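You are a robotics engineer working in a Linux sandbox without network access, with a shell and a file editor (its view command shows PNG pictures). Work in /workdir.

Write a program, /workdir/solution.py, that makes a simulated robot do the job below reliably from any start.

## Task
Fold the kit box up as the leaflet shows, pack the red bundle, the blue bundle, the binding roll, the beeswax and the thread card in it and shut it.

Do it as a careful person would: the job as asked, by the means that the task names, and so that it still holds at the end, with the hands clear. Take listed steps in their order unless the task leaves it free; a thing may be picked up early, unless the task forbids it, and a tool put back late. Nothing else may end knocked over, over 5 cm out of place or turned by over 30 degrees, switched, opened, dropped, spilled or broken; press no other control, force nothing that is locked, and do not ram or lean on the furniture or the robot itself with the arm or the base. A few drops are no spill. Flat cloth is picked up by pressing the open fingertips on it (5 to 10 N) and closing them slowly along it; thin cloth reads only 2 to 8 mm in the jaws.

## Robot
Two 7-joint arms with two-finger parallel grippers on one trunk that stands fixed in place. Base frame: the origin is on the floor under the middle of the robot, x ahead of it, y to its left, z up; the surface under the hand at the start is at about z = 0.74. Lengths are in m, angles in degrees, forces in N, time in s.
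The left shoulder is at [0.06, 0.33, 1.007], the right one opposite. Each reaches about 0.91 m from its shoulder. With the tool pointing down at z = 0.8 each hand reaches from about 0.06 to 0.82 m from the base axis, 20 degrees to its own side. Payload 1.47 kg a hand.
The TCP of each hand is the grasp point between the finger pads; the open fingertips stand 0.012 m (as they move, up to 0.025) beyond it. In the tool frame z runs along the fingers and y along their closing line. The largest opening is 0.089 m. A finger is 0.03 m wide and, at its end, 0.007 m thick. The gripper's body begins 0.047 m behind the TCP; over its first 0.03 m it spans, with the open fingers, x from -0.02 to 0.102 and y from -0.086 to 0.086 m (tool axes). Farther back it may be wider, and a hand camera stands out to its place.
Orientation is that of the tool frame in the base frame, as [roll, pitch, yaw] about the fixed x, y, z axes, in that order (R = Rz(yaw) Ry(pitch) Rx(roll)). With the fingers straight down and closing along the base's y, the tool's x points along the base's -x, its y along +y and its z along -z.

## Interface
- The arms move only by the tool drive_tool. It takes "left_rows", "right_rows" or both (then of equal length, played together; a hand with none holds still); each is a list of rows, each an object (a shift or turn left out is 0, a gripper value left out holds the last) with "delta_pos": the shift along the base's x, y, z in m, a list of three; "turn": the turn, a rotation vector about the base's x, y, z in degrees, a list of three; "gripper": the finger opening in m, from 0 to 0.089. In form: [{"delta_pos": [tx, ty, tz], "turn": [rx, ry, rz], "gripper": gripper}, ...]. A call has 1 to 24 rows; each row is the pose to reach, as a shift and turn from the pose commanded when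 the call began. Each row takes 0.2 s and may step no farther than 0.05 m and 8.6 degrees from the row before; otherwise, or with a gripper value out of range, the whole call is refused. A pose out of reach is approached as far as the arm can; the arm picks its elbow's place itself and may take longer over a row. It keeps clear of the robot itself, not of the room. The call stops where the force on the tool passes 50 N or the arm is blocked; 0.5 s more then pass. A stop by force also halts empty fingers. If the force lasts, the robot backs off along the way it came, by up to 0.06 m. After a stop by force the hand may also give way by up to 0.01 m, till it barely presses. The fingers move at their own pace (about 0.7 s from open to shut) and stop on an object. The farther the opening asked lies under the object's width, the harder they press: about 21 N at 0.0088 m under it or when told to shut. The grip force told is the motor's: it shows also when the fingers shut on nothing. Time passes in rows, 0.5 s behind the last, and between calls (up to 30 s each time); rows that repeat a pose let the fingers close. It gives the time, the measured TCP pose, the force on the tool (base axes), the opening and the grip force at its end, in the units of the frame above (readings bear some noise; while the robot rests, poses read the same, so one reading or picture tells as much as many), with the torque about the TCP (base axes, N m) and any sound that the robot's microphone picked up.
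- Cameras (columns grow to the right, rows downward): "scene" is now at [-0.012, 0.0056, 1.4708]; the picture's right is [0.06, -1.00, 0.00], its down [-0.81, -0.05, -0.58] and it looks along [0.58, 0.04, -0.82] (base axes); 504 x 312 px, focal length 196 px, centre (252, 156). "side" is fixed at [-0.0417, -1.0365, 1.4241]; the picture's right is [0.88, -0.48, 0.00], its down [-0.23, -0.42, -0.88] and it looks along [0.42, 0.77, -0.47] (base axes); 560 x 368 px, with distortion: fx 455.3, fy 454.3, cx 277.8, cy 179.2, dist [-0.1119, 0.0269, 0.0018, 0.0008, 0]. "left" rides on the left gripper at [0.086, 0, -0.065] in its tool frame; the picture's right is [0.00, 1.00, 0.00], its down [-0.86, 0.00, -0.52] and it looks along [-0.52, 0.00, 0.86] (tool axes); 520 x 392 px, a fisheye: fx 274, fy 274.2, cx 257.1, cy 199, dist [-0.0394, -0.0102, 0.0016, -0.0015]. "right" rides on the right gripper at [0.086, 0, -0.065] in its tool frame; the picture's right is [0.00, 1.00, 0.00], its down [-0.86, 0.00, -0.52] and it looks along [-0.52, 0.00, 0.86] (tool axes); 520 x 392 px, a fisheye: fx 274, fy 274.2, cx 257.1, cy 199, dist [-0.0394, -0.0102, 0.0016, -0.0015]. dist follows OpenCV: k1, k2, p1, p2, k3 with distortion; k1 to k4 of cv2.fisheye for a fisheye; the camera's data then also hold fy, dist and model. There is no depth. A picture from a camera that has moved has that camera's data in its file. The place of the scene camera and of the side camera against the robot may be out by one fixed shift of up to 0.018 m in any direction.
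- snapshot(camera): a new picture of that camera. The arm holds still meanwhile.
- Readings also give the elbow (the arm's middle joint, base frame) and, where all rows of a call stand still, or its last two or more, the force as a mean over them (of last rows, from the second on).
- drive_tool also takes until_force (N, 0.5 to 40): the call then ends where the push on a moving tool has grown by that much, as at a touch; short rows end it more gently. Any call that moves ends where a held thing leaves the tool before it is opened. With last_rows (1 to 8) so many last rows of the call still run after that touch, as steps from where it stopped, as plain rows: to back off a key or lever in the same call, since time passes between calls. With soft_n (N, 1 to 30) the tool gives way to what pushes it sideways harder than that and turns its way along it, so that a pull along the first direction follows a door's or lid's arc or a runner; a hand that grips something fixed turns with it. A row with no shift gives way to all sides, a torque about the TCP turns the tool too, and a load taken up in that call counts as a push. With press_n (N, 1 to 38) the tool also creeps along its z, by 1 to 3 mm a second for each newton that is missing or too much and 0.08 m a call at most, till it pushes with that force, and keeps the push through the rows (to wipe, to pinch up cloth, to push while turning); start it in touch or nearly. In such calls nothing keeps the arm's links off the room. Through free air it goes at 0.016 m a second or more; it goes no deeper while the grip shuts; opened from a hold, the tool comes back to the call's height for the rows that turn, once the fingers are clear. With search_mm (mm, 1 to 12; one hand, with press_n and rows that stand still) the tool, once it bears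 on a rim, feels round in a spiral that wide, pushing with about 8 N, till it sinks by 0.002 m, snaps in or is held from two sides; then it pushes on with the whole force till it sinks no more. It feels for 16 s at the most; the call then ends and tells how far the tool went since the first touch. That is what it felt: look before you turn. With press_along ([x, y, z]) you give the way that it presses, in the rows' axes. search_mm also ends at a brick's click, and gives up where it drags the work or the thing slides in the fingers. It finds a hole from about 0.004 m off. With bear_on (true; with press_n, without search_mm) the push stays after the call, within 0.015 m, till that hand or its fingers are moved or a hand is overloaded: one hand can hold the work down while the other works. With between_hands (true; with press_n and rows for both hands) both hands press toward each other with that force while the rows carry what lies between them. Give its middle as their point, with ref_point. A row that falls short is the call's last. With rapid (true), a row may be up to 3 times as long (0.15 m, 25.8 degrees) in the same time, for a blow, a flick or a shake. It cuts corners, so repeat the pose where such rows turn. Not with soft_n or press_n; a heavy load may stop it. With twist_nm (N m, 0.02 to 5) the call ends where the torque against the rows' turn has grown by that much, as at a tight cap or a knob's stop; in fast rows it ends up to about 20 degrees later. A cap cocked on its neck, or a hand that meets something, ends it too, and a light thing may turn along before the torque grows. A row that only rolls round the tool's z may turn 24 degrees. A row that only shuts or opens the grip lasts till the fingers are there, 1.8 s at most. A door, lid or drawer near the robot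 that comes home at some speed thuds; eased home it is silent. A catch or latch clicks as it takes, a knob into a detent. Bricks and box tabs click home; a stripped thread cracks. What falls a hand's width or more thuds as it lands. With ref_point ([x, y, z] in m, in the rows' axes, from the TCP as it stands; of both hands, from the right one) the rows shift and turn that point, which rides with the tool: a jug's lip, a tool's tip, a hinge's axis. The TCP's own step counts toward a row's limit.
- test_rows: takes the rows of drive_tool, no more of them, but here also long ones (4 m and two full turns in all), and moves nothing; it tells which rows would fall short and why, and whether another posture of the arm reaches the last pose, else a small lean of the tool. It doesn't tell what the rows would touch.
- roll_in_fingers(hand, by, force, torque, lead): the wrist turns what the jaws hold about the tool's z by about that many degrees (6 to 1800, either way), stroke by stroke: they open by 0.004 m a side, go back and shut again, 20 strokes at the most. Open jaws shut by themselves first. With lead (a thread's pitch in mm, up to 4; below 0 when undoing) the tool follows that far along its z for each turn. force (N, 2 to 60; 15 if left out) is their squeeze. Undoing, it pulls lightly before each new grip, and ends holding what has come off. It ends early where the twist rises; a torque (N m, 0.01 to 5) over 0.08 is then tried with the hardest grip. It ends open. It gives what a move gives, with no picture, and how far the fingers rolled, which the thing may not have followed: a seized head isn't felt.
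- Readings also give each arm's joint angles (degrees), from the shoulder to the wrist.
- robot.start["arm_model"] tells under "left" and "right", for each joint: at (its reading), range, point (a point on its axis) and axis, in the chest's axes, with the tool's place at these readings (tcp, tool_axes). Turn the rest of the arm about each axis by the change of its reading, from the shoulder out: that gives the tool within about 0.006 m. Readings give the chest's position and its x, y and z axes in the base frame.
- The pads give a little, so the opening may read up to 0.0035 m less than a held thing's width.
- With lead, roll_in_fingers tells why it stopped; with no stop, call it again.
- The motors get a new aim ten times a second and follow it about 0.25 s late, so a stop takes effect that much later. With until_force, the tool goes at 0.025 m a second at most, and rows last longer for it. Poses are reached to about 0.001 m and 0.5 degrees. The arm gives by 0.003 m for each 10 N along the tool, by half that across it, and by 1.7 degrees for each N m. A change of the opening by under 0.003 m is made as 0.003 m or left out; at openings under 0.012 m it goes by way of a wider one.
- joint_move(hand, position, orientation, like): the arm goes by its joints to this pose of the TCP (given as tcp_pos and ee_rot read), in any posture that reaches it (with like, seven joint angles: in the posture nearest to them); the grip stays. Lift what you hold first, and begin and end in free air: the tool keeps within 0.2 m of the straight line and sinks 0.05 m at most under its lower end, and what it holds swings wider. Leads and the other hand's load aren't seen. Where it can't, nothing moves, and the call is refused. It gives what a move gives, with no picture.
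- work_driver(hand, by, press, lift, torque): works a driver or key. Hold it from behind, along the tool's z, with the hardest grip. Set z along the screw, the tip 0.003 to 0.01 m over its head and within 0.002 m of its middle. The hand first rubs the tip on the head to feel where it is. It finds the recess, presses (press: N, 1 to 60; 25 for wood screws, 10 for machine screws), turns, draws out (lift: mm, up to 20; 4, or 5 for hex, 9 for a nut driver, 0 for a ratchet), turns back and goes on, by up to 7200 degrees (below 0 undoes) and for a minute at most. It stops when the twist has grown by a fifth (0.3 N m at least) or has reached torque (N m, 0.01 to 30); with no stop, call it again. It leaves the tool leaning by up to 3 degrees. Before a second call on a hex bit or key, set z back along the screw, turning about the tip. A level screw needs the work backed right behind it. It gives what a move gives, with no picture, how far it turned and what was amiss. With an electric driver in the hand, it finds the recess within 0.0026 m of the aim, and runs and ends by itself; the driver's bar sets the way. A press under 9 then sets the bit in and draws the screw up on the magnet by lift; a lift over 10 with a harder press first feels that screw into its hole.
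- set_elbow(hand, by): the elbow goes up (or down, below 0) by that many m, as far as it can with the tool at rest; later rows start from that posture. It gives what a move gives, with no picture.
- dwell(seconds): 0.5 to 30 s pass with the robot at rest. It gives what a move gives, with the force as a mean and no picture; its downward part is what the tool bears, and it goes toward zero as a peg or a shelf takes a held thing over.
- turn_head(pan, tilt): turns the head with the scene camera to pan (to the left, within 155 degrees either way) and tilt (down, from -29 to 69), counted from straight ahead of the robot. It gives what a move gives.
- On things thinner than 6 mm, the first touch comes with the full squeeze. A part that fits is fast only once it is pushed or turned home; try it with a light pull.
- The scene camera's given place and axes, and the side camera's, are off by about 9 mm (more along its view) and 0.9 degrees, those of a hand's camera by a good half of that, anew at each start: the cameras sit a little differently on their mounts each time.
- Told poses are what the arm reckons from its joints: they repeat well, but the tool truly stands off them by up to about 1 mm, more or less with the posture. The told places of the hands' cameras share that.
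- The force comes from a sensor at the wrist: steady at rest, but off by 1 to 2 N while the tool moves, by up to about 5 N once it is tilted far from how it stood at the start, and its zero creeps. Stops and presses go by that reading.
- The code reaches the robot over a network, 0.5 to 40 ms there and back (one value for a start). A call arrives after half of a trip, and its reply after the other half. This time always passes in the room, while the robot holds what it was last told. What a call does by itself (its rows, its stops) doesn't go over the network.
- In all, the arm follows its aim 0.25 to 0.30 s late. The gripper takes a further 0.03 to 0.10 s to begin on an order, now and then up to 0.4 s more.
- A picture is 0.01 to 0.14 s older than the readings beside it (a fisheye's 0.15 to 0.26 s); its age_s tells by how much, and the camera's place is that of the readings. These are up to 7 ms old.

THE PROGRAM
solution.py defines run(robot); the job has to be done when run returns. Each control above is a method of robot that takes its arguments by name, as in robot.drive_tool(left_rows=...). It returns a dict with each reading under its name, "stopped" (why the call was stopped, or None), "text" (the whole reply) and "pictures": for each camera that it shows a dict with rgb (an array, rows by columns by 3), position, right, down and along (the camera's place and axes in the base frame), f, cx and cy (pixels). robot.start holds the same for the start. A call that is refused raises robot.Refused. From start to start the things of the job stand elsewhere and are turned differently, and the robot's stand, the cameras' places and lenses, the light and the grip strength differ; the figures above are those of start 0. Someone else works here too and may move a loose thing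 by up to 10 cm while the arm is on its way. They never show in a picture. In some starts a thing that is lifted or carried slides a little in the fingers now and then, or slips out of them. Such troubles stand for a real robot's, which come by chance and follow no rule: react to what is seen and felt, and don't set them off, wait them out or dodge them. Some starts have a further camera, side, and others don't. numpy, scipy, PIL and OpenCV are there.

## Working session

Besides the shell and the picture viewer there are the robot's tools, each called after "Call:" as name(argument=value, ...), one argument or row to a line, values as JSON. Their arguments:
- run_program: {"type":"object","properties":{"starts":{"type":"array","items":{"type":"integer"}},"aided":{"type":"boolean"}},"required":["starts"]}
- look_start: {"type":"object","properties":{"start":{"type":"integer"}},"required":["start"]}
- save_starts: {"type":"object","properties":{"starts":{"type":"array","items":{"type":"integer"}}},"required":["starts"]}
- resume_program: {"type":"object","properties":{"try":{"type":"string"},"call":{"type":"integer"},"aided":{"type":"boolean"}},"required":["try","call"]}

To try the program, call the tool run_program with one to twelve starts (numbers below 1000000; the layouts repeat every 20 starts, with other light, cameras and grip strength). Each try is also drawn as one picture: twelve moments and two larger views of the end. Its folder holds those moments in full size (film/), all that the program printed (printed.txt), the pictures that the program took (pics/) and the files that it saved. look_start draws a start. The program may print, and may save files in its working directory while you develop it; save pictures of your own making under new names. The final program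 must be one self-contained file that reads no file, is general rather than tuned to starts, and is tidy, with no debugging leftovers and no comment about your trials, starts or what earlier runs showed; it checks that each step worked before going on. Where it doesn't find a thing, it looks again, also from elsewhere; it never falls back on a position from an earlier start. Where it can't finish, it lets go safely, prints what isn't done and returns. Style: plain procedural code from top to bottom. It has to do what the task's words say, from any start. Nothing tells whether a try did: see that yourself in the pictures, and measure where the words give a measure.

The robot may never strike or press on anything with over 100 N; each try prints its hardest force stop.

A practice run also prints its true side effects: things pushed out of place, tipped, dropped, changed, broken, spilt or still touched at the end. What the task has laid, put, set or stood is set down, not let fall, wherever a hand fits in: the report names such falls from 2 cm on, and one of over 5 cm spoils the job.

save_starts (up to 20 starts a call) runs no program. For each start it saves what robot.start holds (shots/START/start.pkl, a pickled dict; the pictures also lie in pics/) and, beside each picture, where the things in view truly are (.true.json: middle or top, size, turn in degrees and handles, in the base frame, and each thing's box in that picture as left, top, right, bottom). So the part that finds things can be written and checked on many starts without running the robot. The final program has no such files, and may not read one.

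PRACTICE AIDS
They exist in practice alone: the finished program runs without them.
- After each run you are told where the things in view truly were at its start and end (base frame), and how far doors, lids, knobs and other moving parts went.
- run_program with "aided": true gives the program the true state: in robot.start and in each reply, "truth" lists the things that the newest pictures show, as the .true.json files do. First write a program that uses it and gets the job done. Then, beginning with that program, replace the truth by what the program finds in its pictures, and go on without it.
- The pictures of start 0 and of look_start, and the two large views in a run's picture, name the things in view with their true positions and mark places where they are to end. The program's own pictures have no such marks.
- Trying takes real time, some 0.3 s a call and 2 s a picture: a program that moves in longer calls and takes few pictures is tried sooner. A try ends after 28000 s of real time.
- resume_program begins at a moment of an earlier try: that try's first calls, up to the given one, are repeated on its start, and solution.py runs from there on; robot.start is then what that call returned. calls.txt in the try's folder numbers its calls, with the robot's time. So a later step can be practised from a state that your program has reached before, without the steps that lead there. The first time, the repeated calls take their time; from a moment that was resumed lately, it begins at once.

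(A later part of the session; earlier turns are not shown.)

```bash
cd /workdir && cat dev/src/25_things.py dev/src/28_stock.py
```

```text
# ---------------------------------------------------------------- room for the hands
GRIP_HEIGHT = 0.005     # of the fingertips over the underside of a thing that they hold
LOOK_HEIGHT = 0.13


def gap_to_rectangle(points, place, turn, size):
    """How far points lie outside a rectangle, seen from above; negative within it."""
    over = abs(spun(points[..., :2] - place, -turn)) - np.array(size) / 2
    return np.linalg.norm(np.maximum(over, 0), axis=-1) + np.minimum(over.max(axis=-1), 0)


def hand_points(pose):
    """Points on the surface of the hand: first the fingertips, then its body and camera."""
    half = pose[6] / 2 + 0.01
    tips = [(x, side * y, 0) for x in (-0.015, 0, 0.015) for y in (half - 0.01, half) for side in (-1, 1)]
    body = [(x, side * min(half + 0.04, 0.086), -up) for x in (-0.03, 0.03) for side in (-1, 1) for up in (0.06, 0.1, 0.15, 0.2)]
    body += [(x, y, -up) for x in (-0.06, 0.07, 0.11) for y in (-0.03, 0.03) for up in (0.08, 0.12, 0.16, 0.2)]
    axes = tool_frame(pose)[1]
    return pose[:3] + vec(*tips) @ axes.T, pose[:3] + vec(*body) @ axes.T


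def gap_to_leaflet(points):
    if table.leaflet is None:
        return np.ones(points.shape[:-1])
    depth = (points[..., :2] - table.leaflet.place) @ toward(table.leaflet.turn) + LEAFLET[0] / 2
    over_slope = ((points[..., 2] - table.top) * LEAFLET[0] - depth * LEAFLET[2]) / math.hypot(LEAFLET[0], LEAFLET[2])
    return np.maximum(gap_to_rectangle(points, table.leaflet.place, table.leaflet.turn, LEAFLET[:2]), over_slope)


def gap_to_things(points, but):
    """How far points lie from all loose things but one, seen from above."""
    gaps = [np.ones(points.shape[:-1])]
    for name, thing in THINGS.items():
        if name != but and thing.place is not None:
            rim = spun(thing.outline, thing.turn)
            normals = (rim + np.roll(rim, 1, axis=0)) / np.linalg.norm(rim + np.roll(rim, 1, axis=0), axis=1, keepdims=True)
            gaps.append(((points[..., None, :2] - thing.place - rim) * normals).sum(axis=-1).max(axis=-1))
    return np.min(gaps, axis=0)


def gap_to_box(points):
    """How far points lie from the panels that stand up from the table."""
    frames = panel_frames()
    card = np.concatenate([placed(frames[name], part.points * share + part.points.mean(axis=0) * (1 - share))
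                           for name, part in PANELS.items() for share in (1, 0.6)])
    card = card[card[:, 2] > table.top + 0.008]
    return cdist(points, np.r_[card, [(0, 0, 0)]]).min(axis=1) - BOARD / 2


def room_for(pose, name):
    """The least clearance that the hand would have in this pose, at the thing of this name."""
    tips, body = hand_points(pose)
    whole = np.r_[tips, tips + 0.04 * -tool_frame(pose)[1][:, 2], body]
    return min(gap_to_things(tips, name).min(), gap_to_leaflet(whole).min() - 0.01, gap_to_box(whole).min(),
               body[:, 2].min() - table.top - 0.022)


def gap_to_work(points):
    """How far points lie from the room that the box and the folding need, on the way to the box's place and there."""
    target = work_place()
    places = np.linspace(np.r_[box.middle, box.turn], np.r_[target, 0], 8)
    return np.min([gap_to_rectangle(points, place[:2] - 0.083 * box.mirror * toward(place[2] + 90), place[2],
                                    vec(0.28, 0.567) + 2 * (0.04 if place[2] == 0 else 0.012)) for place in places], axis=0)


def work_place():
    """Where to fold the box: square to the table's edge, between that and the leaflet."""
    y = 0.085 * box.mirror
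    spare = 0.012 if box.folds["far side"] else 0.0
    x = max(0.47, table.edge + 0.16 + spare)
    far_side = vec(*[(0.165 - spare, y + box.mirror * v, table.top) for v in (0.16, 0, -0.3)])
    while x > table.edge + 0.156 and gap_to_leaflet(far_side + (x, 0, 0)).min() < 0.012:
        x -= 0.002
    return vec(x, y)


def travel(hand, pose, height=None):
    """Go up, across and down to the pose, round the leaflet if that is in the way."""
    height = height or box.headroom
    lift(hand, height)
    here, there = rig.goal[hand], within_reach(hand, raised(pose, height))
    way = [there]
    if min(gap_to_leaflet(np.concatenate(hand_points(p))).min() for p in np.linspace(here, there, 12)[1:-1]) < 0.03:
        way = [np.r_[min(p[0], table.edge + 0.2), p[1:]] for p in (here, there)] + way
    move(hand, way)
    tend_elbow(hand)
    move(hand, [pose])


def retire(hand):
    """Take the hand out of the other one's way."""
    if OUTWARD[hand] * rig.goal[hand][1] < 0.44 or rig.goal[hand][0] > 0.5:
        travel(hand, vec(0.4, 0.46 * OUTWARD[hand], table.top + 0.25, 0, 0, 0, 0), max(box.headroom, 0.15))


# ---------------------------------------------------------------- handling the loose things

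def width_of(thing):
    return 2 * thing.outline[:, 0].max()


def in_box(place):
    """A place on the table, in the box's frame."""
    return (place - box.middle) @ box_axes()


def best_grip(name):
    """The hand and its pose that take the thing by its sides with the most room, upright if possible; or None."""
    thing = THINGS[name]
    options = []
    for hand in HANDS:
        outward = heading(thing.place - SHOULDER[hand])
        for bearing in outward + wrap(thing.turn + 90 + np.arange(0, 360, thing.period) - outward):
            for pitch, roll, spare in product((0, -10, 10, -20, 20, -30, 30), (0, -7, 7), (0.02, 0.008)):
                opening = width_of(thing) + spare
                height = GRIP_HEIGHT + 0.012 * abs(sin(pitch)) + 0.02 * abs(sin(roll))
                pose = np.r_[thing.place, table.top + height, bearing, spun(vec(pitch, roll), bearing), opening]
                cost = (abs(pitch) + abs(roll)) / 2000 + 0.004 * (spare < 0.01) + abs(bearing - outward) / 60000
                cost += abs(bearing - rig.goal[hand][3]) / 90000 + 0.03 * np.linalg.norm(thing.place - SHOULDER[hand])
                if abs(bearing - outward) < 118 and spare_reach(hand, pose) > 0:
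                    options.append((cost, hand, pose, pitch))
    best = -np.inf, None
    for cost, hand, pose, pitch in sorted(options, key=lambda option: option[0]):
        if 0.01 - cost < best[0]:
            break
        room = room_for(pose, name)
        if room > 0.001 and min(room, 0.01) - cost > best[0]:
            best = min(room, 0.01) - cost, (hand, pose, pitch)
    return best[1]


def look_closely(hand, pose, name):
    """Look at a thing from above this pose. Returns whether it still lies where it was thought to."""
    retire(other(hand))
    travel(hand, at_height(pose, LOOK_HEIGHT))
    before = THINGS[name].place
    if not find_thing(look(hand), name, before - 0.16, before + 0.16):
        THINGS[name].place = None
        raise Setback(f"the {name} is not where it was")
    return np.linalg.norm(THINGS[name].place - before) < 0.015


def slide_thing(name, goal):
    """Draw a thing toward a place by pressing the shut fingertips on its top."""
    thing = THINGS[name]
    hand = min(HANDS, key=lambda h: np.linalg.norm(thing.place - SHOULDER[h]))
    outward = heading(thing.place - SHOULDER[hand])

    def pressing():
        poses = [within_reach(hand, np.r_[thing.place, table.top + thing.height + 0.012, outward + turn, lean, 0])
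                 for turn in (0, -50, 50, -100, 100) for lean in ((0, 0), (-15, 0), (0, -15), (0, 15))]
        return max(poses, key=lambda pose: round(min(room_for(pose, name), 0.02), 3))
    look_closely(hand, pressing(), name)
    pose = pressing()
    move(hand, [at_height(pose, 0.07), pose])
    if not touch_down(hand, 0.02, 2.5):
        raise Setback(f"the fingers missed the {name}")
    follow(hand, [moved(rig.goal[hand], goal - thing.place)], 0.006, press_n=5, press_along=[0, 0, -1])
    dev_log("slid", hand)
    thing.place = goal
    lift(hand, LOOK_HEIGHT)
    if not find_thing(look(hand), name, goal - 0.16, goal + 0.16):
        thing.place = None
        raise Setback(f"the {name} is lost from sight")


def holds(hand, name):
    return rig.reading[hand + "_gripper_width"] > width_of(THINGS[name]) - 0.0065


def pick_up(name):
    """Take a thing by its sides. Returns the hand and how far that leans along the fingers' width."""
    thing = THINGS[name]
    for _ in range(8):
        grip = best_grip(name)
        if grip is None:
            slide_thing(name, thing.place + 0.07 * freest_way(name))
        elif look_closely(grip[0], grip[1], name):
            first, grip = grip, best_grip(name)
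            if grip and grip[0] == first[0]:
                break
    else:
        raise Setback(f"there is no way to grip the {name}")
    hand, pose, pitch = grip
    move(hand, [at_height(pose, LOOK_HEIGHT), moved(pose, 0.024 * UP)])
    if touch_down(hand, 0.024, 4.0) and rig.goal[hand][2] > pose[2] + 0.004:
        raise Setback(f"the fingers met something beside the {name}")
    move(hand, [opened(rig.goal[hand], width_of(thing) - 0.01)] * 5)
    dev_log("gripped", hand)
    if not holds(hand, name):
        raise Setback(f"the fingers missed the {name}")
    rig.holding = hand, name
    return hand, pitch


def freest_way(name):
    """The direction in which a thing can be drawn nearer with the most room."""
    thing = THINGS[name]
    shoulder = min(SHOULDER.values(), key=lambda place: np.linalg.norm(thing.place - place))

    def merit(way):
        path = np.c_[thing.place + np.outer((0.03, 0.07), way), [table.top] * 2]
        room = np.minimum.reduce([gap_to_things(path, name), gap_to_leaflet(path), gap_to_box(path), path[:, 0] - table.edge,
                                  path[:, 1] - table.right, table.left - path[:, 1]])
        return np.minimum(room, 0.1).sum() + 0.04 * way @ toward(heading(shoulder - thing.place))
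    return max(toward(np.arange(0, 360, 15)).T, key=merit)


def set_down(hand, name, pose, gently=0.028):
    """Lower what the hand holds from above this pose, the last stretch gently, until it rests, and let go."""
    move(hand, [at_height(pose, rig.goal[hand][2] - table.top), moved(pose, gently * UP)])
    if not holds(hand, name):
        raise Setback(f"the {name} slipped out of the fingers")
    touch_down(hand, gently + 0.006, 3.0)
    dev_log("set", hand)
    if rig.goal[hand][2] > pose[2] + 0.013:
        raise Setback(f"the {name} came down on something")
    rig.holding = None
    move(hand, [opened(rig.goal[hand], width_of(THINGS[name]) + 0.005)] * 3)
    THINGS[name].place, THINGS[name].turn = pose[:2], pose[3] - 90
    lift(hand, 0.08)


def set_aside(hand, name, pitch):
    """Put what the hand holds on a free place of the mat, clear of the work and easy to reach."""
    thing = THINGS[name]
    radius = np.linalg.norm(thing.outline, axis=1).max()
    places = grid((table.edge + 0.03 + radius, table.right + 0.02 + radius), (0.8, table.left - 0.02 - radius), 0.01).reshape(-1, 2)
    points = np.c_[places, np.full(len(places), table.top)]
    reach = np.linalg.norm(places - SHOULDER[hand], axis=1)
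    room = np.minimum.reduce([gap_to_work(points) - 0.012, gap_to_things(points, name) - 0.035, gap_to_leaflet(points) - 0.09]) - radius
    place = places[np.argmax(np.minimum.reduce([room, 0.64 - reach, reach - 0.28, 0 * room]) - 0.02 * np.linalg.norm(places - thing.place, axis=1))]
    bearing = heading(place - SHOULDER[hand])
    pose = np.r_[place, table.top + GRIP_HEIGHT + 0.012 * abs(sin(pitch)), bearing, pitch * toward(bearing), rig.goal[hand][6]]
    travel(hand, at_height(pose, LOOK_HEIGHT))
    set_down(hand, name, pose)


def in_the_way(name):
    thing = THINGS[name]
    return not thing.packed and gap_to_work(thing.place + spun(thing.outline, thing.turn)).min() < 0


def clear_work_room():
    for name in THINGS:
        if in_the_way(name):
            hand, pitch = pick_up(name)
            set_aside(hand, name, pitch)


# ---------------------------------------------------------------- taking stock

def survey(along=0.0, across=0.0):
    """Pictures of the whole table from both hands; the arguments shift the places that they are taken from."""
    views = []
    stations = [{hand: vec(0.5 + along, 0.07 + across + out * side, table.top + 0.26, -90 * side, 0, lean * side, 0)
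                 for hand, side in OUTWARD.items()} for out, lean in ((0.38, -3), (0.17, 8))]
    for hand in HANDS:
        if table.edge is not None:
            travel(hand, stations[0][hand], max(box.headroom, 0.15))
    for station in stations:
        move_both(station)
        views += look(*HANDS)
    return views


def find_things(views):
    """Find all that is not yet packed, looking again from elsewhere for what does not show."""
    missing = [name for name, thing in THINGS.items() if not thing.packed]
    for offset in ((-0.08, 0.08), (0.06, -0.08), (0.0, 0.16), None):
        missing = [name for name in missing if not find_thing(views, name, (0, -1), (2, 1), 1.05)]
        if not missing:
            return
        if offset:
            views = survey(*offset)
    raise Setback("not to be found: " + ", ".join(missing))


def study_blank():
    """Find the flat blank, feel the table's height and learn from the blank how the cameras sit."""
    views = survey()
    find_table(views)
    find_leaflet(views)
    box.mirror, box.turn = 1, 0.0
    search_box(views, np.arange(0, 360, 4))
    if abs(box.turn) > 90:
        box.mirror, box.turn = -1, wrap(box.turn + 180)
    box.front_hand, box.lid_hand = HANDS[::box.mirror]
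    if sum(outline_agreement(views)) < 20:
        raise Setback("the blank is not to be found")
    near = []
    centre, axis = at(vec(0, -0.083, 0), 0)[:2], toward(box.turn + 90)
    for bearing, height in ((-90, 0.13), (80, 0.13), (0, 0.17)):
        move_both({hand: np.r_[centre + 0.16 * side * axis, table.top + height, bearing * side, 0, 4 * side, 0] for hand, side in OUTWARD.items()})
        near += look(*HANDS)
    move(box.front_hand, [at(vec(0, 0.06, 0.02), 0, (0, 4))])
    if not touch_down(box.front_hand, 0.035):
        raise Setback("there is no table under the blank")
    table.top = rig.goal[box.front_hand][2] - BOARD
    lift(box.front_hand, box.headroom)
    if not fit_box(views + near, calibrate=True):
        raise Setback("the pictures of the blank do not agree")
    find_table(views)
    find_leaflet(views)
    find_things(views)


def locate(*hands):
    """Fit the box's place to new pictures from where the hands are."""
    views = look(*hands or HANDS)
    if not fit_box(views):
        raise Setback("the box does not lie as expected")
    return views


def recognise_box(views):
    """Fit the box and its folds to pictures that show all of it, searching for it if it has moved."""
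    for search in (False, True):
        if search:
            search_box(views, np.arange(-40, 41, 4))
        guess_folds(views)
        if fit_box(views, [name for name, angle in box.folds.items() if angle and name not in box.hidden and not ("ear" in name and angle > 75)]):
            return
    raise Setback("the box is lost from sight")


def inspect():
    """Look the whole box over from two places above it, and note anything that has been moved into the way."""
    height = max(box.headroom, 0.18)
    views = []
    for go, u, v in ((bring_both, -0.05, -0.05), (move_both, 0.05, 0.0)):
        go({box.front_hand: at(vec(u, v, height), -90, (0, 6)), box.lid_hand: at(vec(u - 0.02, v - 0.33, height), 0, (-10, -6))})
        views += look(*HANDS)
    recognise_box(views)
    box.guesses = []
    for name, thing in THINGS.items():
        if not thing.packed:
            find_thing(views[2:], name, box.middle - (0.22, 0.42), box.middle + (0.22, 0.42), 1.45)


def take_stock():
    """Find the box and all things anew."""
    views = survey()
    recognise_box(views)
    find_things(views)
    if box.guesses:
        inspect()


def slide_box(slack=1.0):
    """Slide the box to its place with the fingertips of both hands, if it is off by more than `slack` times what is usual."""
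    def poses(height):
        return {hand: at(np.r_[place, height], -90 * own_side(hand), vec(0, 5 * own_side(hand)), 0.06) for hand, place in spots.items()}
    target = work_place()
    for _ in range(5):
        if (abs(np.r_[target - box.middle, box.turn]) < slack * vec(0.005, 0.02, 2.0)).all() and box.middle[0] > table.edge + 0.153:
            return
        slack = 1.0
        spots = {box.front_hand: vec(0, 0.03 if box.folds["inner wall"] else 0.16), box.lid_hand: vec(0, -0.26)}
        for place in spots.values():
            while at(np.r_[place, 0], 0)[0] < table.edge + 0.055 and place[0] < 0.06:
                place[0] += 0.01
        bring_both(poses(box.headroom))
        locate()
        move_both(poses(0.009))
        for hand in HANDS:
            tare(hand)
        play({hand: [rig.goal[hand]] * 6 for hand in HANDS}, press_n=10, press_along=[0, 0, -1])
        start = np.r_[box.middle, box.turn]
        change = np.r_[target, 0] - start
        change += 0.4 * np.clip(change, -vec(0.03, 0.03, 8), vec(0.03, 0.03, 8))
        ways = {hand: [] for hand in HANDS}
        count = math.ceil((np.linalg.norm(change[:2]) + 0.005 * abs(change[2])) / 0.006) + 1
        for place in np.linspace(start, start + change, count + 1)[1:]:
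            box.middle, box.turn = place[:2], place[2]
            for hand in HANDS:
                ways[hand].append(within_reach(hand, poses(rig.goal[hand][2] - table.top)[hand]))
        play(ways, press_n=10, press_along=[0, 0, -1])
        play({hand: [at_height(rig.goal[hand], height) for height in (0.02, 0.05)] for hand in HANDS})
        move_both(poses(0.18))
        views = look(*HANDS)
        search_box(views, np.arange(-16, 17, 2))
        recognise_box(views)
    raise Setback("the box does not slide to its place")
```

```bash
cd /workdir && cat dev/src/40_pack.py dev/src/50_run.py dev/src/80_dev.py dev/t.py dev/build.sh dev/s.sh dev/l.sh dev/resume.py dev/lib.py dev/sub.py
```

```text
# ---------------------------------------------------------------- packing
# Each thing's place in the box and the direction in which the fingers hold it there.
SLOTS = {
    "red bundle": (0.042, -0.041, 0),
    "blue bundle": (-0.033, -0.008, 90),
    "binding roll": (-0.040, -0.062, 0),
    "beeswax": (0.036, 0.043, 90),
    "thread card": (-0.039, 0.048, 0),
}


def pack(name):
    """Carry a thing to its place in the box, set it down there and see that it lies inside."""
    thing = THINGS[name]
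    hand, pitch = pick_up(name)
    while pitch:
        set_aside(hand, name, pitch)
        hand, pitch = pick_up(name)

    def slot(height):
        u, v, closing = SLOTS[name]
        poses = [at(vec(u, v, height), closing + turn, opening=rig.goal[hand][6]) for turn in (-90, 90)]
        return min(poses, key=lambda pose: abs(wrap(pose[3] - heading(pose[:2] - SHOULDER[hand]))))
    travel(hand, slot(0.12), box.headroom if hand == box.lid_hand else 0.12)
    locate(hand)
    set_down(hand, name, slot(BOARD + GRIP_HEIGHT), 0.06)
    lift(hand, LOOK_HEIGHT)
    if not find_thing(look(hand), name, box.middle - 0.09, box.middle + 0.09, 1.0):
        raise Setback(f"the {name} is not to be seen in the box")
    dev_lies(name)
    thing.packed = True


# ---------------------------------------------------------------- the job

def begin(robot):
    """Take over the robot as it stands."""
    rig.robot, rig.reading, rig.clicks, rig.holding = robot, robot.start, 0, None
    rig.tare = {hand: np.zeros(3) for hand in HANDS}
    rig.mount = {hand: np.zeros(6) for hand in HANDS}
    rig.balance = {hand: (np.zeros(2), 115.0) for hand in HANDS}
    rig.goal = {hand: vec(0, 0, 0, 0, 0, 0, robot.start[hand + "_gripper_width"]) for hand in HANDS}
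    for hand in HANDS:
        pose = measured(hand)
        by_wrist = heading(pose[:2] - SHOULDER[hand]) + OUTWARD[hand] * robot.start[hand + "_joint angles"][6]
        pose[3] = by_wrist + wrap(pose[3] - by_wrist)
        rig.goal[hand] = pose
    table.top, table.edge, table.leaflet = 0.74, None, None
    box.middle, box.folds, box.headroom = vec(0.5, 0.0), dict.fromkeys(PANELS, 0.0), 0.12
    box.guesses, box.hidden = [], set()
    for thing in THINGS.values():
        thing.place, thing.turn, thing.packed = None, 0.0, False


def let_go():
    """Set down what a hand holds, free the fingers and raise both hands."""
    for hand in HANDS:
        rig.goal[hand] = measured(hand)
    if rig.holding and holds(*rig.holding):
        set_aside(*rig.holding, 0)
    rig.holding = None
    for hand in HANDS:
        follow(hand, [opened(rig.goal[hand], max(rig.goal[hand][6], 0.02))] * 3)
        lift(hand, box.headroom)


def carry_out(what, step):
    """Do one step of the job, taking stock and trying again after a setback. Returns whether it got done."""
    for attempt in range(5):
        try:
            if attempt:
                let_go()
            if attempt and step != study_blank:
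                take_stock()
            if step != study_blank and not box.folds["back wall"]:
                clear_work_room()
                slide_box(3.0 if box.folds["far side"] and not attempt else 1.0)
            step()
            return True
        except (Setback, rig.robot.Refused) as trouble:
            print(f"{what}: {trouble}")
            dev_trouble()
    return False


STEPS = [
    ("finding the blank", study_blank),
    ("the far side", lambda: fold_side(1)),
    ("the near side", lambda: fold_side(-1)),
    ("the back ears", lambda: fold_ears(-1)),
    ("the front ears", lambda: fold_ears(1)),
    ("the front wall", roll_front),
    ("the far wing", lambda: fold_wing(1)),
    ("the near wing", lambda: fold_wing(-1)),
    ("the flap", fold_flap),
    ("the back wall", raise_back),
    *((f"packing the {name}", lambda name=name: pack(name)) for name in THINGS),
    ("shutting the lid", shut_lid),
]


import pickle, copy, traceback, time as _time
np.set_printoptions(precision=4, suppress=True, linewidth=200)
TRUTH = {}; NOW = {}; DATA = []; MARKS = []; FITS = []; LAST = {}
def dev_name(n):
    n = n[8:].replace('lid flap', 'flap').replace('lid wing', 'wing')
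    far, near = ('left', 'right') if getattr(box, 'mirror', 1) > 0 else ('right', 'left')
    return n.replace(far, 'far').replace(near, 'near')
def dev_truth(reply):
    now = {t['name']: t for t in reply.get('truth') or []}
    TRUTH.update(now); return now
def dev_log(tag, hand):
    p = measured(hand); A = box_axes(); f = force(hand)
    print(f"   {tag} t={rig.reading['time']} {hand[0]}", np.round(np.r_[A.T @ (p[:2] - box.middle), p[2] - table.top] * 1000, 1), 'F', np.round(np.r_[A.T @ f[:2], f[2]], 1), rig.reading[hand + '_gripper_width'], dev_sound())
def dev_sound():
    return ' '.join(l for l in rig.reading['text'].split('\n') if any(w in l for w in ('sound', 'click', 'thud', 'heard')))
def dev_changed():
    out = {}
    for n, v in TRUTH.items():
        if 'now' in v and n.startswith('kit') and abs(v['now'] - LAST.get(n, 0)) > 1.0: LAST[n] = out[dev_name(n)] = v['now']
    return out or ''
def dev_angles(*cams):
    if not TRUTH or not DEV_ANGLES: return
    for c in cams or ('scene',): dev_truth(rig.robot.snapshot(camera=c))
    print('      true', dev_changed())
DEV_ANGLES = True
def dev_why(why):
    if 'as much as was asked' not in why:
        print('   !!', rig.reading['time'], why[:100], [l[:300] for l in rig.reading['text'].split('\n') if 'out of reach' in l])
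def dev_lies(name):
    t = TRUTH.get(name)
    if t: print('   lies off slot', np.round((in_box(vec(*t['centre'][:2])) - SLOTS[name][:2]) * 1000, 1), round(t['centre'][2], 3))
JOINTS = []
def dev_joints(): JOINTS.append((rig.reading['time'], MARKS[-1]['k'], *(np.r_[rig.reading[h + '_joint angles'], rig.reading[h + '_elbow'], rig.reading[h + '_tcp_pos']] for h in HANDS)))
def dev_elbow(hand, inward): print('   elbow', hand, round(inward, 3), JOINTS[-1][2 + HANDS.index(hand)][:3] if JOINTS else '', '->', rig.reading[hand + '_joint angles'][:3])
def dev_state():
    return copy.deepcopy(dict(box=vars(box), table=vars(table), rig={k: v for k, v in vars(rig).items() if k not in ('robot', 'reading')}, things={n: (t.place, t.turn, t.packed) for n, t in THINGS.items()}))
def dev_restore(s):
    vars(box).update(s['box']); vars(table).update(s['table']); vars(rig).update(s['rig'])
    for n, t in THINGS.items(): t.place, t.turn, t.packed = s['things'][n]
def dev_shot(hand):
    r = rig.robot.snapshot(camera=hand); dev_truth(r)
    DATA.append(dict(hand=hand, view=r['pictures'][hand], truth=r.get('truth'), time=rig.reading['time'], state=dev_state(), step=MARKS[-1]['step'] if MARKS else ''))
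    return r['pictures'][hand]
def dev_fit(m, right, wrong, loose):
    FITS.append((len(m), float(np.median(abs(m)))))
    b = TRUTH.get('kit box'); e = ''
    if b: e = f"err {np.round((box.middle - b['centre'][:2]) * 1000, 1)} {wrap(box.turn - b['yaw'], 180):.1f}"
    if hasattr(rig, 'robot'): print(f"   fit#{len(DATA) - 1} {right}/{wrong} {FITS[-1][1]:.2f}px at {np.round(box.middle, 3)} {box.turn:.1f} {e}", dev_folds(loose), dev_changed())
def dev_folds(loose):
    true = {dev_name(n): v['now'] for n, v in TRUTH.items() if 'now' in v and n.startswith('kit')}
    return ' '.join(f"{''.join(w[0] for w in n.split())}={box.folds[n]:.0f}({true.get(n, 999):.0f})" for n in loose)
def dev_spot(name, score, place, turn, sure):
    if sure == 1.45 and not (score > sure and np.linalg.norm(place - THINGS[name].place) > 0.01): return
    t = TRUTH.get(name); e = ''
    if t: e = f"err {np.round((place - t['centre'][:2]) * 1000, 1)} {wrap(turn - t['yaw'], min(90, THINGS[name].period / (2 if name == 'beeswax' else 1))):.0f}"
    if hasattr(rig, 'robot'): print(f"   spot#{len(DATA) - 1} {name} {score:.2f} {np.round(place, 3)} {e}", '' if score > sure else 'NO')
def dev_run(robot, first=0, last=99, state=None):
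    begin(robot)
    if state: dev_restore(pickle.loads(bytes.fromhex(state)))
    t0 = _time.time()
    import sys; out = sys.stdout; sys.stdout = open('log.txt', 'w')
    try:
        for k, (what, step) in list(enumerate(STEPS))[first:last + 1]:
            MARKS.append(dict(k=k, step=what, time=rig.reading['time'], state=dev_state()))
            print(f"{k} {what} t={rig.reading['time']} real={_time.time() - t0:.0f}")
            if not carry_out(what, step): break
    except Exception:
        print('\n'.join(l[:150] for l in traceback.format_exc().split('\n')[-12:] if '^^' not in l and '~~' not in l))
    finally:
        MARKS.append(dict(k=-1, step='end', time=rig.reading['time'], state=dev_state()))
        print('end', rig.reading['time'], f'real={_time.time() - t0:.0f}')
        pickle.dump(dict(data=DATA, truth=TRUTH, marks=MARKS, joints=JOINTS), open('data.pkl', 'wb'))
        sys.stdout.close(); sys.stdout = out
DEV_TROUBLES = [4]
def dev_trouble():
    print('      at', [f'{f.name}:{f.lineno}' for f in traceback.extract_tb(__import__('sys').exc_info()[2])][1:], rig.reading['time'])
    DEV_TROUBLES[0] -= 1
    if DEV_TROUBLES[0] < 0: raise RuntimeError('enough')
def run(robot): dev_run(robot)
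#!/bin/bash
cd /workdir; cat dev/src/[1-8]*.py ${1:-dev/t.py} > solution.py; python3 -m py_compile solution.py
#!/bin/bash
# s.sh RUN : short summary of troubles
for d in /workdir/runs/$1*; do echo "== $(basename $d) $(grep -E '^[0-9]+ ' $d/log.txt | tail -1 | cut -c1-40) | $(tail -1 $d/log.txt)"; grep -E '^[a-z].*: |^ +at \[|!!|Error|slip t=' $d/log.txt | grep -v "left the tool\|enough" | sed -E 's/ +/ /g; s/'"'"'//g' | cut -c1-${2:-170}; done
#!/bin/bash
# l.sh RUN [from-regex] [grep -v pattern]
for d in /workdir/runs/$1*; do echo "== $(basename $d)"; sed -n "/${2:-.}/,\$p" $d/log.txt | grep -v -E "${3:-XXXX}" | sed -E 's/ +/ /g; s/\[ /[/g; s/ \]/]/g; s/'"'"'//g' | cut -c1-${4:-190}; done
# usage: resume.py RUN k|#pic [last] [body-file]  -> writes dev/t.py, prints the call number
import sys, pickle, re, subprocess
run, k = sys.argv[1], sys.argv[2]; last = sys.argv[3] if len(sys.argv) > 3 else 99
D = pickle.load(open(f'/workdir/runs/{run}/data.pkl', 'rb'))
calls = [l.split() for l in open(f'/workdir/runs/{run}/calls.txt').read().strip().split('\n')]
calls = [c for c in calls if c[0].isdigit()]
if k[0] == '#':
    m = D['data'][int(k[1:])]; first = [x['k'] for x in D['marks'] if x['step'] == m['step']][0]
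else:
    first = int(k); m = [m for m in D['marks'] if m['k'] == first][0]
body = open(sys.argv[4]).read() + '\n' if len(sys.argv) > 4 else ''
pre = 'STEPS[%d] = ("x", experiment); globals().update(clear_work_room=lambda: None, slide_box=lambda s: None); DEV_TROUBLES[0] = 0; ' % first if body else ''
open('/workdir/dev/t.py', 'w').write(body + f"def run(robot): {pre}dev_run(robot, {first}, {last}, '{pickle.dumps(m['state']).hex()}')\n")
subprocess.run('/workdir/dev/build.sh')
print('time', m['time'], [' '.join(c) for c in calls if abs(float(c[1]) - m['time']) < 0.25 and c[3] != 'snapshot'])
import glob, pickle, time, sys
exec(''.join(open(f).read() for f in sorted(glob.glob('/workdir/dev/src/[1-8]*.py'))), globals())
def reset():
    rig.balance = {h: (np.zeros(2), 110.) for h in HANDS}; rig.mount = {h: np.zeros(6) for h in HANDS}; table.top = 0.74
    box.middle, box.turn, box.mirror, box.folds = vec(0.5, 0), 0., 1, dict.fromkeys(PANELS, 0.); box.hidden = set(); box.guesses = []
PAL = np.array([(0,0,0),(90,90,90),(60,90,140),(255,255,150),(190,150,100),(255,255,255),(255,0,0),(0,200,255),(200,255,0),(255,130,0),(160,0,255)], np.uint8)
def tile(ims, c=4, s=0.75):
    ims = list(ims)
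    while len(ims) % c: ims.append(ims[0] * 0)
    m = np.vstack([np.hstack(ims[i:i + c]) for i in range(0, len(ims), c)])
    cv2.imwrite('/workdir/pics/v.png', cv2.resize(m, None, fx=s, fy=s, interpolation=cv2.INTER_AREA)[..., ::-1])
def overlay(v):
    im = np.ascontiguousarray(v.shot['rgb']).copy(); n, f, p, nr = outline_points(v); o = nearest_edges(v, p, nr, 3)
    for q, k in zip(p, o): cv2.circle(im, tuple(np.round(q * 16).astype(int).tolist()), 20, (0, 255, 0) if abs(k) < 1.5 else (255, 0, 0), -1, cv2.LINE_AA, 4)
    return im
def load(run):
    D = pickle.load(open(f'/workdir/runs/{run}/data.pkl', 'rb')); reset()
    return D
def view_at(D, k, true=False):
    d = D['data'][k]; dev_restore(copy.deepcopy(d['state'])); return as_view(d['hand'], d['view'])
def true_folds(D, *ks):
    out = {}
    for d in D['data'][:max(ks) + 1]:
        for t in d['truth'] or []:
            if 'now' in t and t['name'].startswith('kit'): out[dev_name(t['name'])] = t['now']
    return out
def sub(f,*pairs):
    f='/workdir/dev/src/'+f; s=open(f).read()
    for a,b in zip(pairs[::2],pairs[1::2]):
        assert a in s,(f,a); s=s.replace(a,b)
    open(f,'w').write(s)
def cut(f,a,b,new=''):
    f='/workdir/dev/src/'+f; s=open(f).read(); i=s.index(a); j=s.index(b,i) if b else len(s); open(f,'w').write(s[:i]+new+s[j:])
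```

```bash
cd /workdir && cat dev/src/20_see.py
```

```text
# ---------------------------------------------------------------- pictures
UNSEEN, OTHER, MAT, TAPE, CARD, WHITE, RED, BLUE, YELLOW, ORANGE, PURPLE = range(11)
BLOOM = 0.5                     # pixels by which bright card spreads over the darker mat
MAT_TINT = vec(-0.26, 0.23)     # log(red / green) and log(blue / green) of the table's mat


def as_view(hand, shot):
    """A hand camera's picture with its pixels sorted by colour; the mat serves as the white balance."""
    rgb = cv2.GaussianBlur(shot["rgb"].astype(np.float32), (0, 0), 0.7) + 4
    tint = np.log(rgb[..., ::2] / rgb[..., 1:2])
    mat = (tint[..., 0] < -0.12) & (tint[..., 1] > 0.1) & (rgb[..., 2] > 60)
    if mat.mean() > 0.04:
        rig.balance[hand] = np.median(tint[mat], axis=0) - MAT_TINT, np.median(rgb[mat][:, 1])
    cast, level = rig.balance[hand]
    red, blue = np.moveaxis(tint - cast, 2, 0)
    light = rgb.max(axis=2) / level
    rows, columns = np.indices(light.shape)
    rules = {
        UNSEEN: (light < 0.3) | (rows > 335) | (np.hypot(rows - shot["cy"], columns - shot["cx"]) > 0.93 * shot["f"]),
        RED: (red > 0.55) & (abs(blue) < 0.3 * red),
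        PURPLE: (red > 0.08) & (blue > 0.35),
        BLUE: (red < -0.25) & (blue > 0.45) & (light > 0.75),
        MAT: (red < -0.05) & (blue > 0.03) & (blue - red > 0.14),
        WHITE: (abs(red) < 0.13) & (abs(blue) < 0.17) & (light > 1.25),
        YELLOW: (red > -0.15) & (blue < -0.66) & (blue < -4.2 * red),
        TAPE: (red > -0.15) & (blue < -0.3) & (blue < -4.2 * red),
        ORANGE: (red > 0.12) & (blue < -0.52) & (light > 1.15),
        CARD: (red > 0.085) & (blue < -0.17),
    }
    return SimpleNamespace(hand=hand, shot=shot, warmth=rgb[..., 0] - rgb[..., 2], green=rgb[..., 1],
                           colour=np.select(list(rules.values()), list(rules), OTHER).astype(np.uint8))


def look(*hands):
    """Let the arms come to rest and take a picture with each of these hands."""
    wait(0.6)
    for hand in hands:
        rig.goal[hand] = measured(hand)
    return [as_view(hand, dev_shot(hand)) for hand in hands]


def camera_frame(view):
    """The camera's place and axes, corrected for how it truly sits on its mount."""
    axes = np.c_[view.shot["right"], view.shot["down"], view.shot["along"]]
    mount = rig.mount[view.hand]
    return view.shot["position"] + axes @ mount[:3], axes @ turned(mount[3:])


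def project(view, points):
    """The pixels at which a fisheye picture shows these points."""
    place, axes = camera_frame(view)
    local = (points - place) @ axes
    aside = np.hypot(local[..., 0], local[..., 1]) + 1e-9
    angle = np.minimum(np.arctan2(aside, local[..., 2]), 1.4)
    stretch = angle * np.polyval(np.r_[view.shot["dist"][::-1], 1], angle ** 2) / aside
    return local[..., :2] * stretch[..., None] * (view.shot["f"], view.shot["fy"]) + (view.shot["cx"], view.shot["cy"])


def sample(image, pixels, order=0):
    return map_coordinates(image, [pixels[..., 1], pixels[..., 0]], order=order)


def grid(low, high, step):
    return np.stack(np.meshgrid(*(np.arange(a, b, step) for a, b in zip(low, high)), indexing="ij"), axis=-1)


def from_above(view, places, height):
    """The colours that the picture shows at these places of a level plane."""
    return sample(view.colour, project(view, np.dstack([places, np.full(places.shape[:2], table.top + height)])))


def rated(colours, ratings, otherwise):
    """A number for each colour; what is unseen counts for nothing."""
    values = np.full(PURPLE + 1, otherwise, np.float32)
    values[[UNSEEN, *ratings]] = [0, *ratings.values()]
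    return values[colours]


def spun(points, degrees):
    return points @ turned([0, 0, degrees])[:2, :2].T


def rectangle(length, width):
    return vec((1, 1), (-1, 1), (-1, -1), (1, -1)) * (length / 2, width / 2)


def best_match(places, layers, turns, margin):
    """Where and how turned a shape best covers high ratings and has low ones round it.

    Each layer is a map of ratings over `places` and the shape's polygons. Returns the score, the place and the turn.
    """
    step = places[1, 0, 0] - places[0, 0, 0]
    best = -np.inf, None, None
    for turn in turns:
        scores = 0
        for ratings, polygons in layers:
            half = math.ceil((max(np.linalg.norm(p, axis=1).max() for p in polygons) + margin) / step) + 1
            fine = np.zeros((6 * half + 3,) * 2, np.uint8)
            for polygon in polygons:
                cv2.fillPoly(fine, [np.round((spun(polygon, turn)[:, ::-1] / step + half) * 48 + 16).astype(np.int32)], 1, shift=4)
            ring = (cv2.distanceTransform(1 - fine, cv2.DIST_L2, 3) < 3 * margin / step) & (fine == 0)
            stencil = 9 * cv2.resize(fine / fine.sum() - ring / ring.sum(), (2 * half + 1,) * 2, interpolation=cv2.INTER_AREA)
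            scores = scores + cv2.filter2D(ratings, -1, stencil, borderType=cv2.BORDER_CONSTANT)
        peak = np.unravel_index(scores.argmax(), scores.shape)
        if scores[peak] > best[0]:
            best = float(scores[peak]), places[peak], float(turn)
    return best


# ---------------------------------------------------------------- the table, the leaflet and the loose things
LEAFLET = vec(0.193, 0.42, 0.265)   # depth, width and height of its sloping stand

# The outlines have the direction in which the fingers close as their x; `period` is the turn after which they look the same.
THINGS = {
    "red bundle": SimpleNamespace(colour=RED, outline=rectangle(0.048, 0.09), height=0.018, period=180),
    "blue bundle": SimpleNamespace(colour=BLUE, outline=rectangle(0.048, 0.09), height=0.018, period=180),
    "binding roll": SimpleNamespace(colour=YELLOW, outline=0.0242 * toward(np.arange(7.5, 360, 15)).T, height=0.02, period=15),
    "beeswax": SimpleNamespace(colour=ORANGE, outline=0.025 * toward(np.arange(30, 360, 60)).T, height=0.018, period=60),
    "thread card": SimpleNamespace(colour=PURPLE, outline=rectangle(0.044, 0.056), height=0.016, period=180),
}


def find_table(views):
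    """Measure where the mat ends at the front and at both sides."""
    places = grid((0.1, -1.0), (0.8, 1.1), 0.004)
    seen = np.array([from_above(view, places, 0) for view in views])
    votes = rated(seen, {MAT: 1, TAPE: 0, YELLOW: 0, WHITE: 0, CARD: -0.1}, -1).sum(axis=0).clip(-1, 1)
    xs, ys = places[:, 0, 0], places[0, :, 1]
    table.edge = xs[np.cumsum(votes[:, abs(ys - 0.07) < 0.45].sum(axis=1)).argmin()]
    tally = np.cumsum(votes[abs(xs - table.edge - 0.17) < 0.13].sum(axis=0))
    table.right, table.left = ys[tally[ys < 0].argmin()], ys[tally.argmax()]


def find_leaflet(views):
    """Measure where the leaflet stands, by the line on which it meets the mat."""
    places = grid((table.edge + 0.2, -0.6), (table.edge + 0.9, 0.7), 0.005)
    seen = np.array([from_above(view, places, 0) for view in views])
    ratings = np.where((seen == MAT).any(axis=0), -1, (seen == WHITE).any(axis=0)).astype(np.float32)
    foot = rectangle(0.08, LEAFLET[1]) + (0.04, 0)
    score, place, turn = best_match(places, [(ratings, [foot])], np.arange(-30, 31, 2), 0.02)
    if score > 0.35:
        table.leaflet = SimpleNamespace(place=place + toward(turn) * LEAFLET[0] / 2, turn=turn)


def spot(view, name, low, high, lifted=0.0):
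    """Look for a thing within a rectangle of the table. Returns the match's score, its place and its turn."""
    thing = THINGS[name]
    height = lifted + thing.height * 0.7

    def match(places, turns):
        colours = from_above(view, places, height)
        step = places[1, 0, 0] - places[0, 0, 0]
        disc = cv2.getStructuringElement(cv2.MORPH_ELLIPSE, (2 * round(0.014 / step) + 1,) * 2)
        near = cv2.dilate((colours == thing.colour).astype(np.uint8), disc)
        own = (cv2.erode(near, disc) > 0) | (near > 0) & (colours == WHITE)
        ratings = np.where(own, 1, rated(colours, {}, -1))
        return best_match(places, [(ratings, [thing.outline])], turns, 0.007)
    _, place, turn = match(grid(low, high, 0.004), np.arange(0, thing.period, 15))
    return match(grid(place - 0.07, place + 0.07, 0.001), turn + np.arange(-16, 17, 2) * (thing.period > 15))


def find_thing(views, name, low, high, sure=1.25):
    """Note where a thing lies, if one of the pictures shows it within this rectangle. Returns whether one does."""
    low, high = np.maximum(low, (table.edge, table.right)), np.minimum(high, (1.05, table.left))
    score, place, turn = max((spot(view, name, low, high) for view in views), key=lambda match: match[0])
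    dev_spot(name, score, place, turn, sure)
    if score > sure:
        THINGS[name].place, THINGS[name].turn = place, turn
    return score > sure


# ---------------------------------------------------------------- the blank, panel by panel

def panel(parent, out, crease, corners, symmetric=False):
    """A panel that hangs on `parent` by a crease that far along `out`; lengths are given in mm."""
    corners = vec(*corners) / 1000
    if symmetric:
        corners = np.r_[corners, corners[::-1] * (-1, 1)]
    points, runs = [], []
    for a, b in zip(corners, np.roll(corners, -1, axis=0)):
        count = math.ceil(np.linalg.norm(b - a) / 0.006)
        points += [a + (b - a) * (k + 0.5) / count for k in range(count)]
        runs += [(b - a) / np.linalg.norm(b - a)] * count
    rim = np.concatenate([np.linspace(a, b, 6)[:-1] for a, b in zip(corners, np.roll(corners, -1, axis=0))])
    return SimpleNamespace(parent=parent, out=vec(*out, 0), crease=crease / 1000, rim=rim, points=vec(*points), runs=vec(*runs))


BOARD = 0.003           # thickness of the card
SIDES = {1: "far", -1: "near"}
FRONT = ("front wall", "wall top", "inner wall")
PANELS = {
    "floor": panel(None, (0, 0), 0, [(91.5, -96.6), (91.5, 96.6)], True),
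    "front wall": panel("floor", (0, 1), 96.6, [(93.5, 96.6), (93.5, 144.6)], True),
    "wall top": panel("front wall", (0, 1), 144.6, [(89.3, 144.6), (89.3, 151.3)], True),
    "inner wall": panel("wall top", (0, 1), 151.3, [(89.3, 151.3), (87, 198), (67, 198), (66, 200.8), (35, 200.8), (34, 198)], True),
    "back wall": panel("floor", (0, -1), 96.6, [(91.5, -96.6), (91.5, -144.6)], True),
    "lid": panel("back wall", (0, -1), 144.6, [(87, -144.6), (87, -327.6)], True),
    "flap": panel("lid", (0, -1), 327.6, [(81.5, -327.6), (71, -366)], True),
}
for sign, word in SIDES.items():
    for part, hangs_on, way_out, distance, shape in (
            ("side", "floor", (sign, 0), 91.5, [(91.5, -94.5), (140, -94.5), (140, 94.5), (91.5, 94.5)]),
            ("front ear", word + " side", (0, 1), 93.2, [(95.8, 93.2), (138, 93.2), (138, 135), (127.5, 153.6), (95.8, 153.6)]),
            ("back ear", word + " side", (0, -1), 93.2, [(94.5, -93.2), (137.5, -93.2), (137, -130), (127, -148.5), (94.5, -148.5)]),
            ("wing", "lid", (sign, 0), 87, [(87, -150), (98.5, -154), (109, -164), (118, -177.5), (126, -192), (126, -305), (87, -320)])):
        PANELS[f"{word} {part}"] = panel(hangs_on, way_out, distance, [(sign * u, v) for u, v in shape])


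def panel_frames():
    """For each panel the matrix and the shift that take a point of the flat blank to where it is now."""
    level = np.eye(3)
    level[:2, :2] = box_axes()
    frames = {"floor": (level, np.r_[box.middle, table.top + BOARD / 2])}
    for name, part in list(PANELS.items())[1:]:
        axes, origin = frames[part.parent]
        bend, crease = turned(np.cross(part.out, UP) * box.folds[name]), part.out * part.crease
        frames[name] = axes @ bend, origin + axes @ (crease - bend @ crease)
    return frames


def placed(frame, flat, face=0.0):
    return flat @ frame[0][:, :2].T + frame[0][:, 2] * face * BOARD / 2 + frame[1]


def outline_points(view):
    """The points of the panels' edges that should stand out against the table in this picture.

    Returns their panels' numbers, their places on the flat blank, their pixels and their outward normals.
    """
    frames = panel_frames()
    covered = np.zeros(view.colour.shape, np.uint8)
    found = []
    for number, (name, part) in enumerate(PANELS.items()):
        for face in (-1, 1):
            cv2.fillPoly(covered, [np.round(16 * project(view, placed(frames[name], part.rim, face))).astype(np.int32)], 1, shift=4)
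        lower, upper = (project(view, placed(frames[name], part.points, face)) for face in (-1, 1))
        along = project(view, placed(frames[name], part.points + 0.001 * part.runs, 1)) - upper
        for normal in (along[:, ::-1] * (1, -1), along[:, ::-1] * (-1, 1)):
            normal = normal / (np.linalg.norm(normal, axis=1, keepdims=True) + 1e-9)
            face = np.sign(((upper - lower) * normal).sum(axis=1, keepdims=True))
            found.append(np.c_[np.full(len(face), number), part.points, face * BOARD / 2, np.where(face > 0, upper, lower), normal])
    found = np.concatenate(found)
    pixels, normals = found[:, 4:6], found[:, 6:]
    found = found[(sample(view.colour, pixels + 4 * normals) != UNSEEN) & (sample(view.colour, pixels - 4 * normals) != UNSEEN)
                  & (sum(sample(covered, pixels + gap * normals) for gap in (2.5, 5)) == 0)]
    return found[:, 0].astype(int), found[:, 1:4], found[:, 4:6], found[:, 6:]


def nearest_edges(view, pixels, normals, reach):
    """How far along each normal the picture changes from card to mat or tape; NaN where it doesn't within reach."""
    offsets = np.arange(-reach - 3, reach + 3.1, 0.25)
    line = pixels[:, None] + offsets[:, None] * normals[:, None]
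    warmth, green, colour = sample(view.warmth, line, 1), sample(view.green, line, 1), sample(view.colour, line)
    to_mat = (warmth[:, 8:-16] - warmth[:, 16:-8]) * (colour[:, 24:] == MAT)
    to_tape = (green[:, 16:-8] - green[:, 8:-16]) * (colour[:, 24:] == TAPE)
    step = (to_mat + 2 * to_tape) * np.isin(colour[:, :-24], (CARD, ORANGE))
    best = np.arange(len(step)), step.argmax(axis=1)
    return np.where(step[best] > 12, offsets[12:-12][best[1]] - BLOOM * np.sign(to_mat[best] - to_tape[best]), np.nan)


def fit_box(views, loose=(), calibrate=False):
    """Fit the box's place, the angles of the `loose` folds and, if asked, the cameras' mounts to the outline in the pictures.

    Returns whether the pictures bear the result out.
    """
    def take(change):
        values = start + change * doubt
        box.middle, box.turn = values[:2], values[2]
        box.folds.update(zip(loose, values[3:]))
        if calibrate:
            rig.mount = dict(zip(HANDS, values[-12:].reshape(2, 6)))

    def misses(change):
        take(change)
        axes, origins = map(np.array, zip(*panel_frames().values()))
        return np.concatenate([((project(view, np.einsum("nij,nj->ni", axes[number], flat) + origins[number]) - pixels) * normals).sum(axis=1)
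                               for view, number, flat, pixels, normals in matches] + [change])
    start = np.r_[box.middle, box.turn, [box.folds[name] for name in loose], np.ravel([rig.mount[hand] for hand in HANDS] * calibrate)]
    doubt = np.r_[0.004, 0.004, 1.5, [8.0] * len(loose), ([0.003] * 3 + [0.4] * 3) * 2 * calibrate]
    change = np.zeros(len(start))
    for reach in (20, 12, 6, 3):
        matches = []
        for view in views:
            number, flat, pixels, normals = outline_points(view)
            offset = nearest_edges(view, pixels, normals, reach)
            kept = np.isfinite(offset)
            matches.append((view, number[kept], flat[kept], (pixels + offset[:, None] * normals)[kept], normals[kept]))
        change = least_squares(misses, change, loss="soft_l1", f_scale=0.7, max_nfev=12).x
        take(change)
    right, wrong = outline_agreement(views)
    dev_fit(misses(change), right, wrong, loose)
    if right >= 20 and wrong <= 0.12 * right:
        return True
    take(0.0)
    return False


def outline_agreement(views):
    """At how many points the pictures bear the box's outline out, and at how many they show the mat within it."""
    right = wrong = 0
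    for view in views:
        _, _, pixels, normals = outline_points(view)
        inside, outside = (sample(view.colour, pixels + gap * normals) for gap in (-3, 3))
        right += np.sum(np.isin(inside, (CARD, ORANGE)) & np.isin(outside, (MAT, TAPE)))
        wrong += np.sum(inside == MAT)
    return right, wrong


def guess_folds(views):
    """Take that one of the guesses at the folds with which the outline agrees best."""
    def agreement(guess):
        box.folds.update(guess)
        return np.subtract(*outline_agreement(views))
    box.folds.update(max(box.guesses, key=agreement, default={}))


def search_box(views, turns):
    """Search the whole table for the box, folded as it is now and turned from where it was by one of `turns`."""
    places = grid((0.1, -0.7), (1.0, 0.8), 0.006)
    frames = panel_frames()
    layers = []
    for view in views:
        eye = camera_frame(view)[0]
        rims = [placed(frames[name], part.rim) - eye for name, part in PANELS.items()]
        shadows = [eye[:2] + rim[:, :2] * ((table.top - eye[2]) / np.minimum(rim[:, 2:], -0.1)) - box.middle for rim in rims]
        layers.append((rated(from_above(view, places, 0), {CARD: 1, MAT: -1}, 0), shadows))
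    _, box.middle, turn = best_match(places, layers, turns, 0.02)
    box.turn = wrap(box.turn + turn)
```

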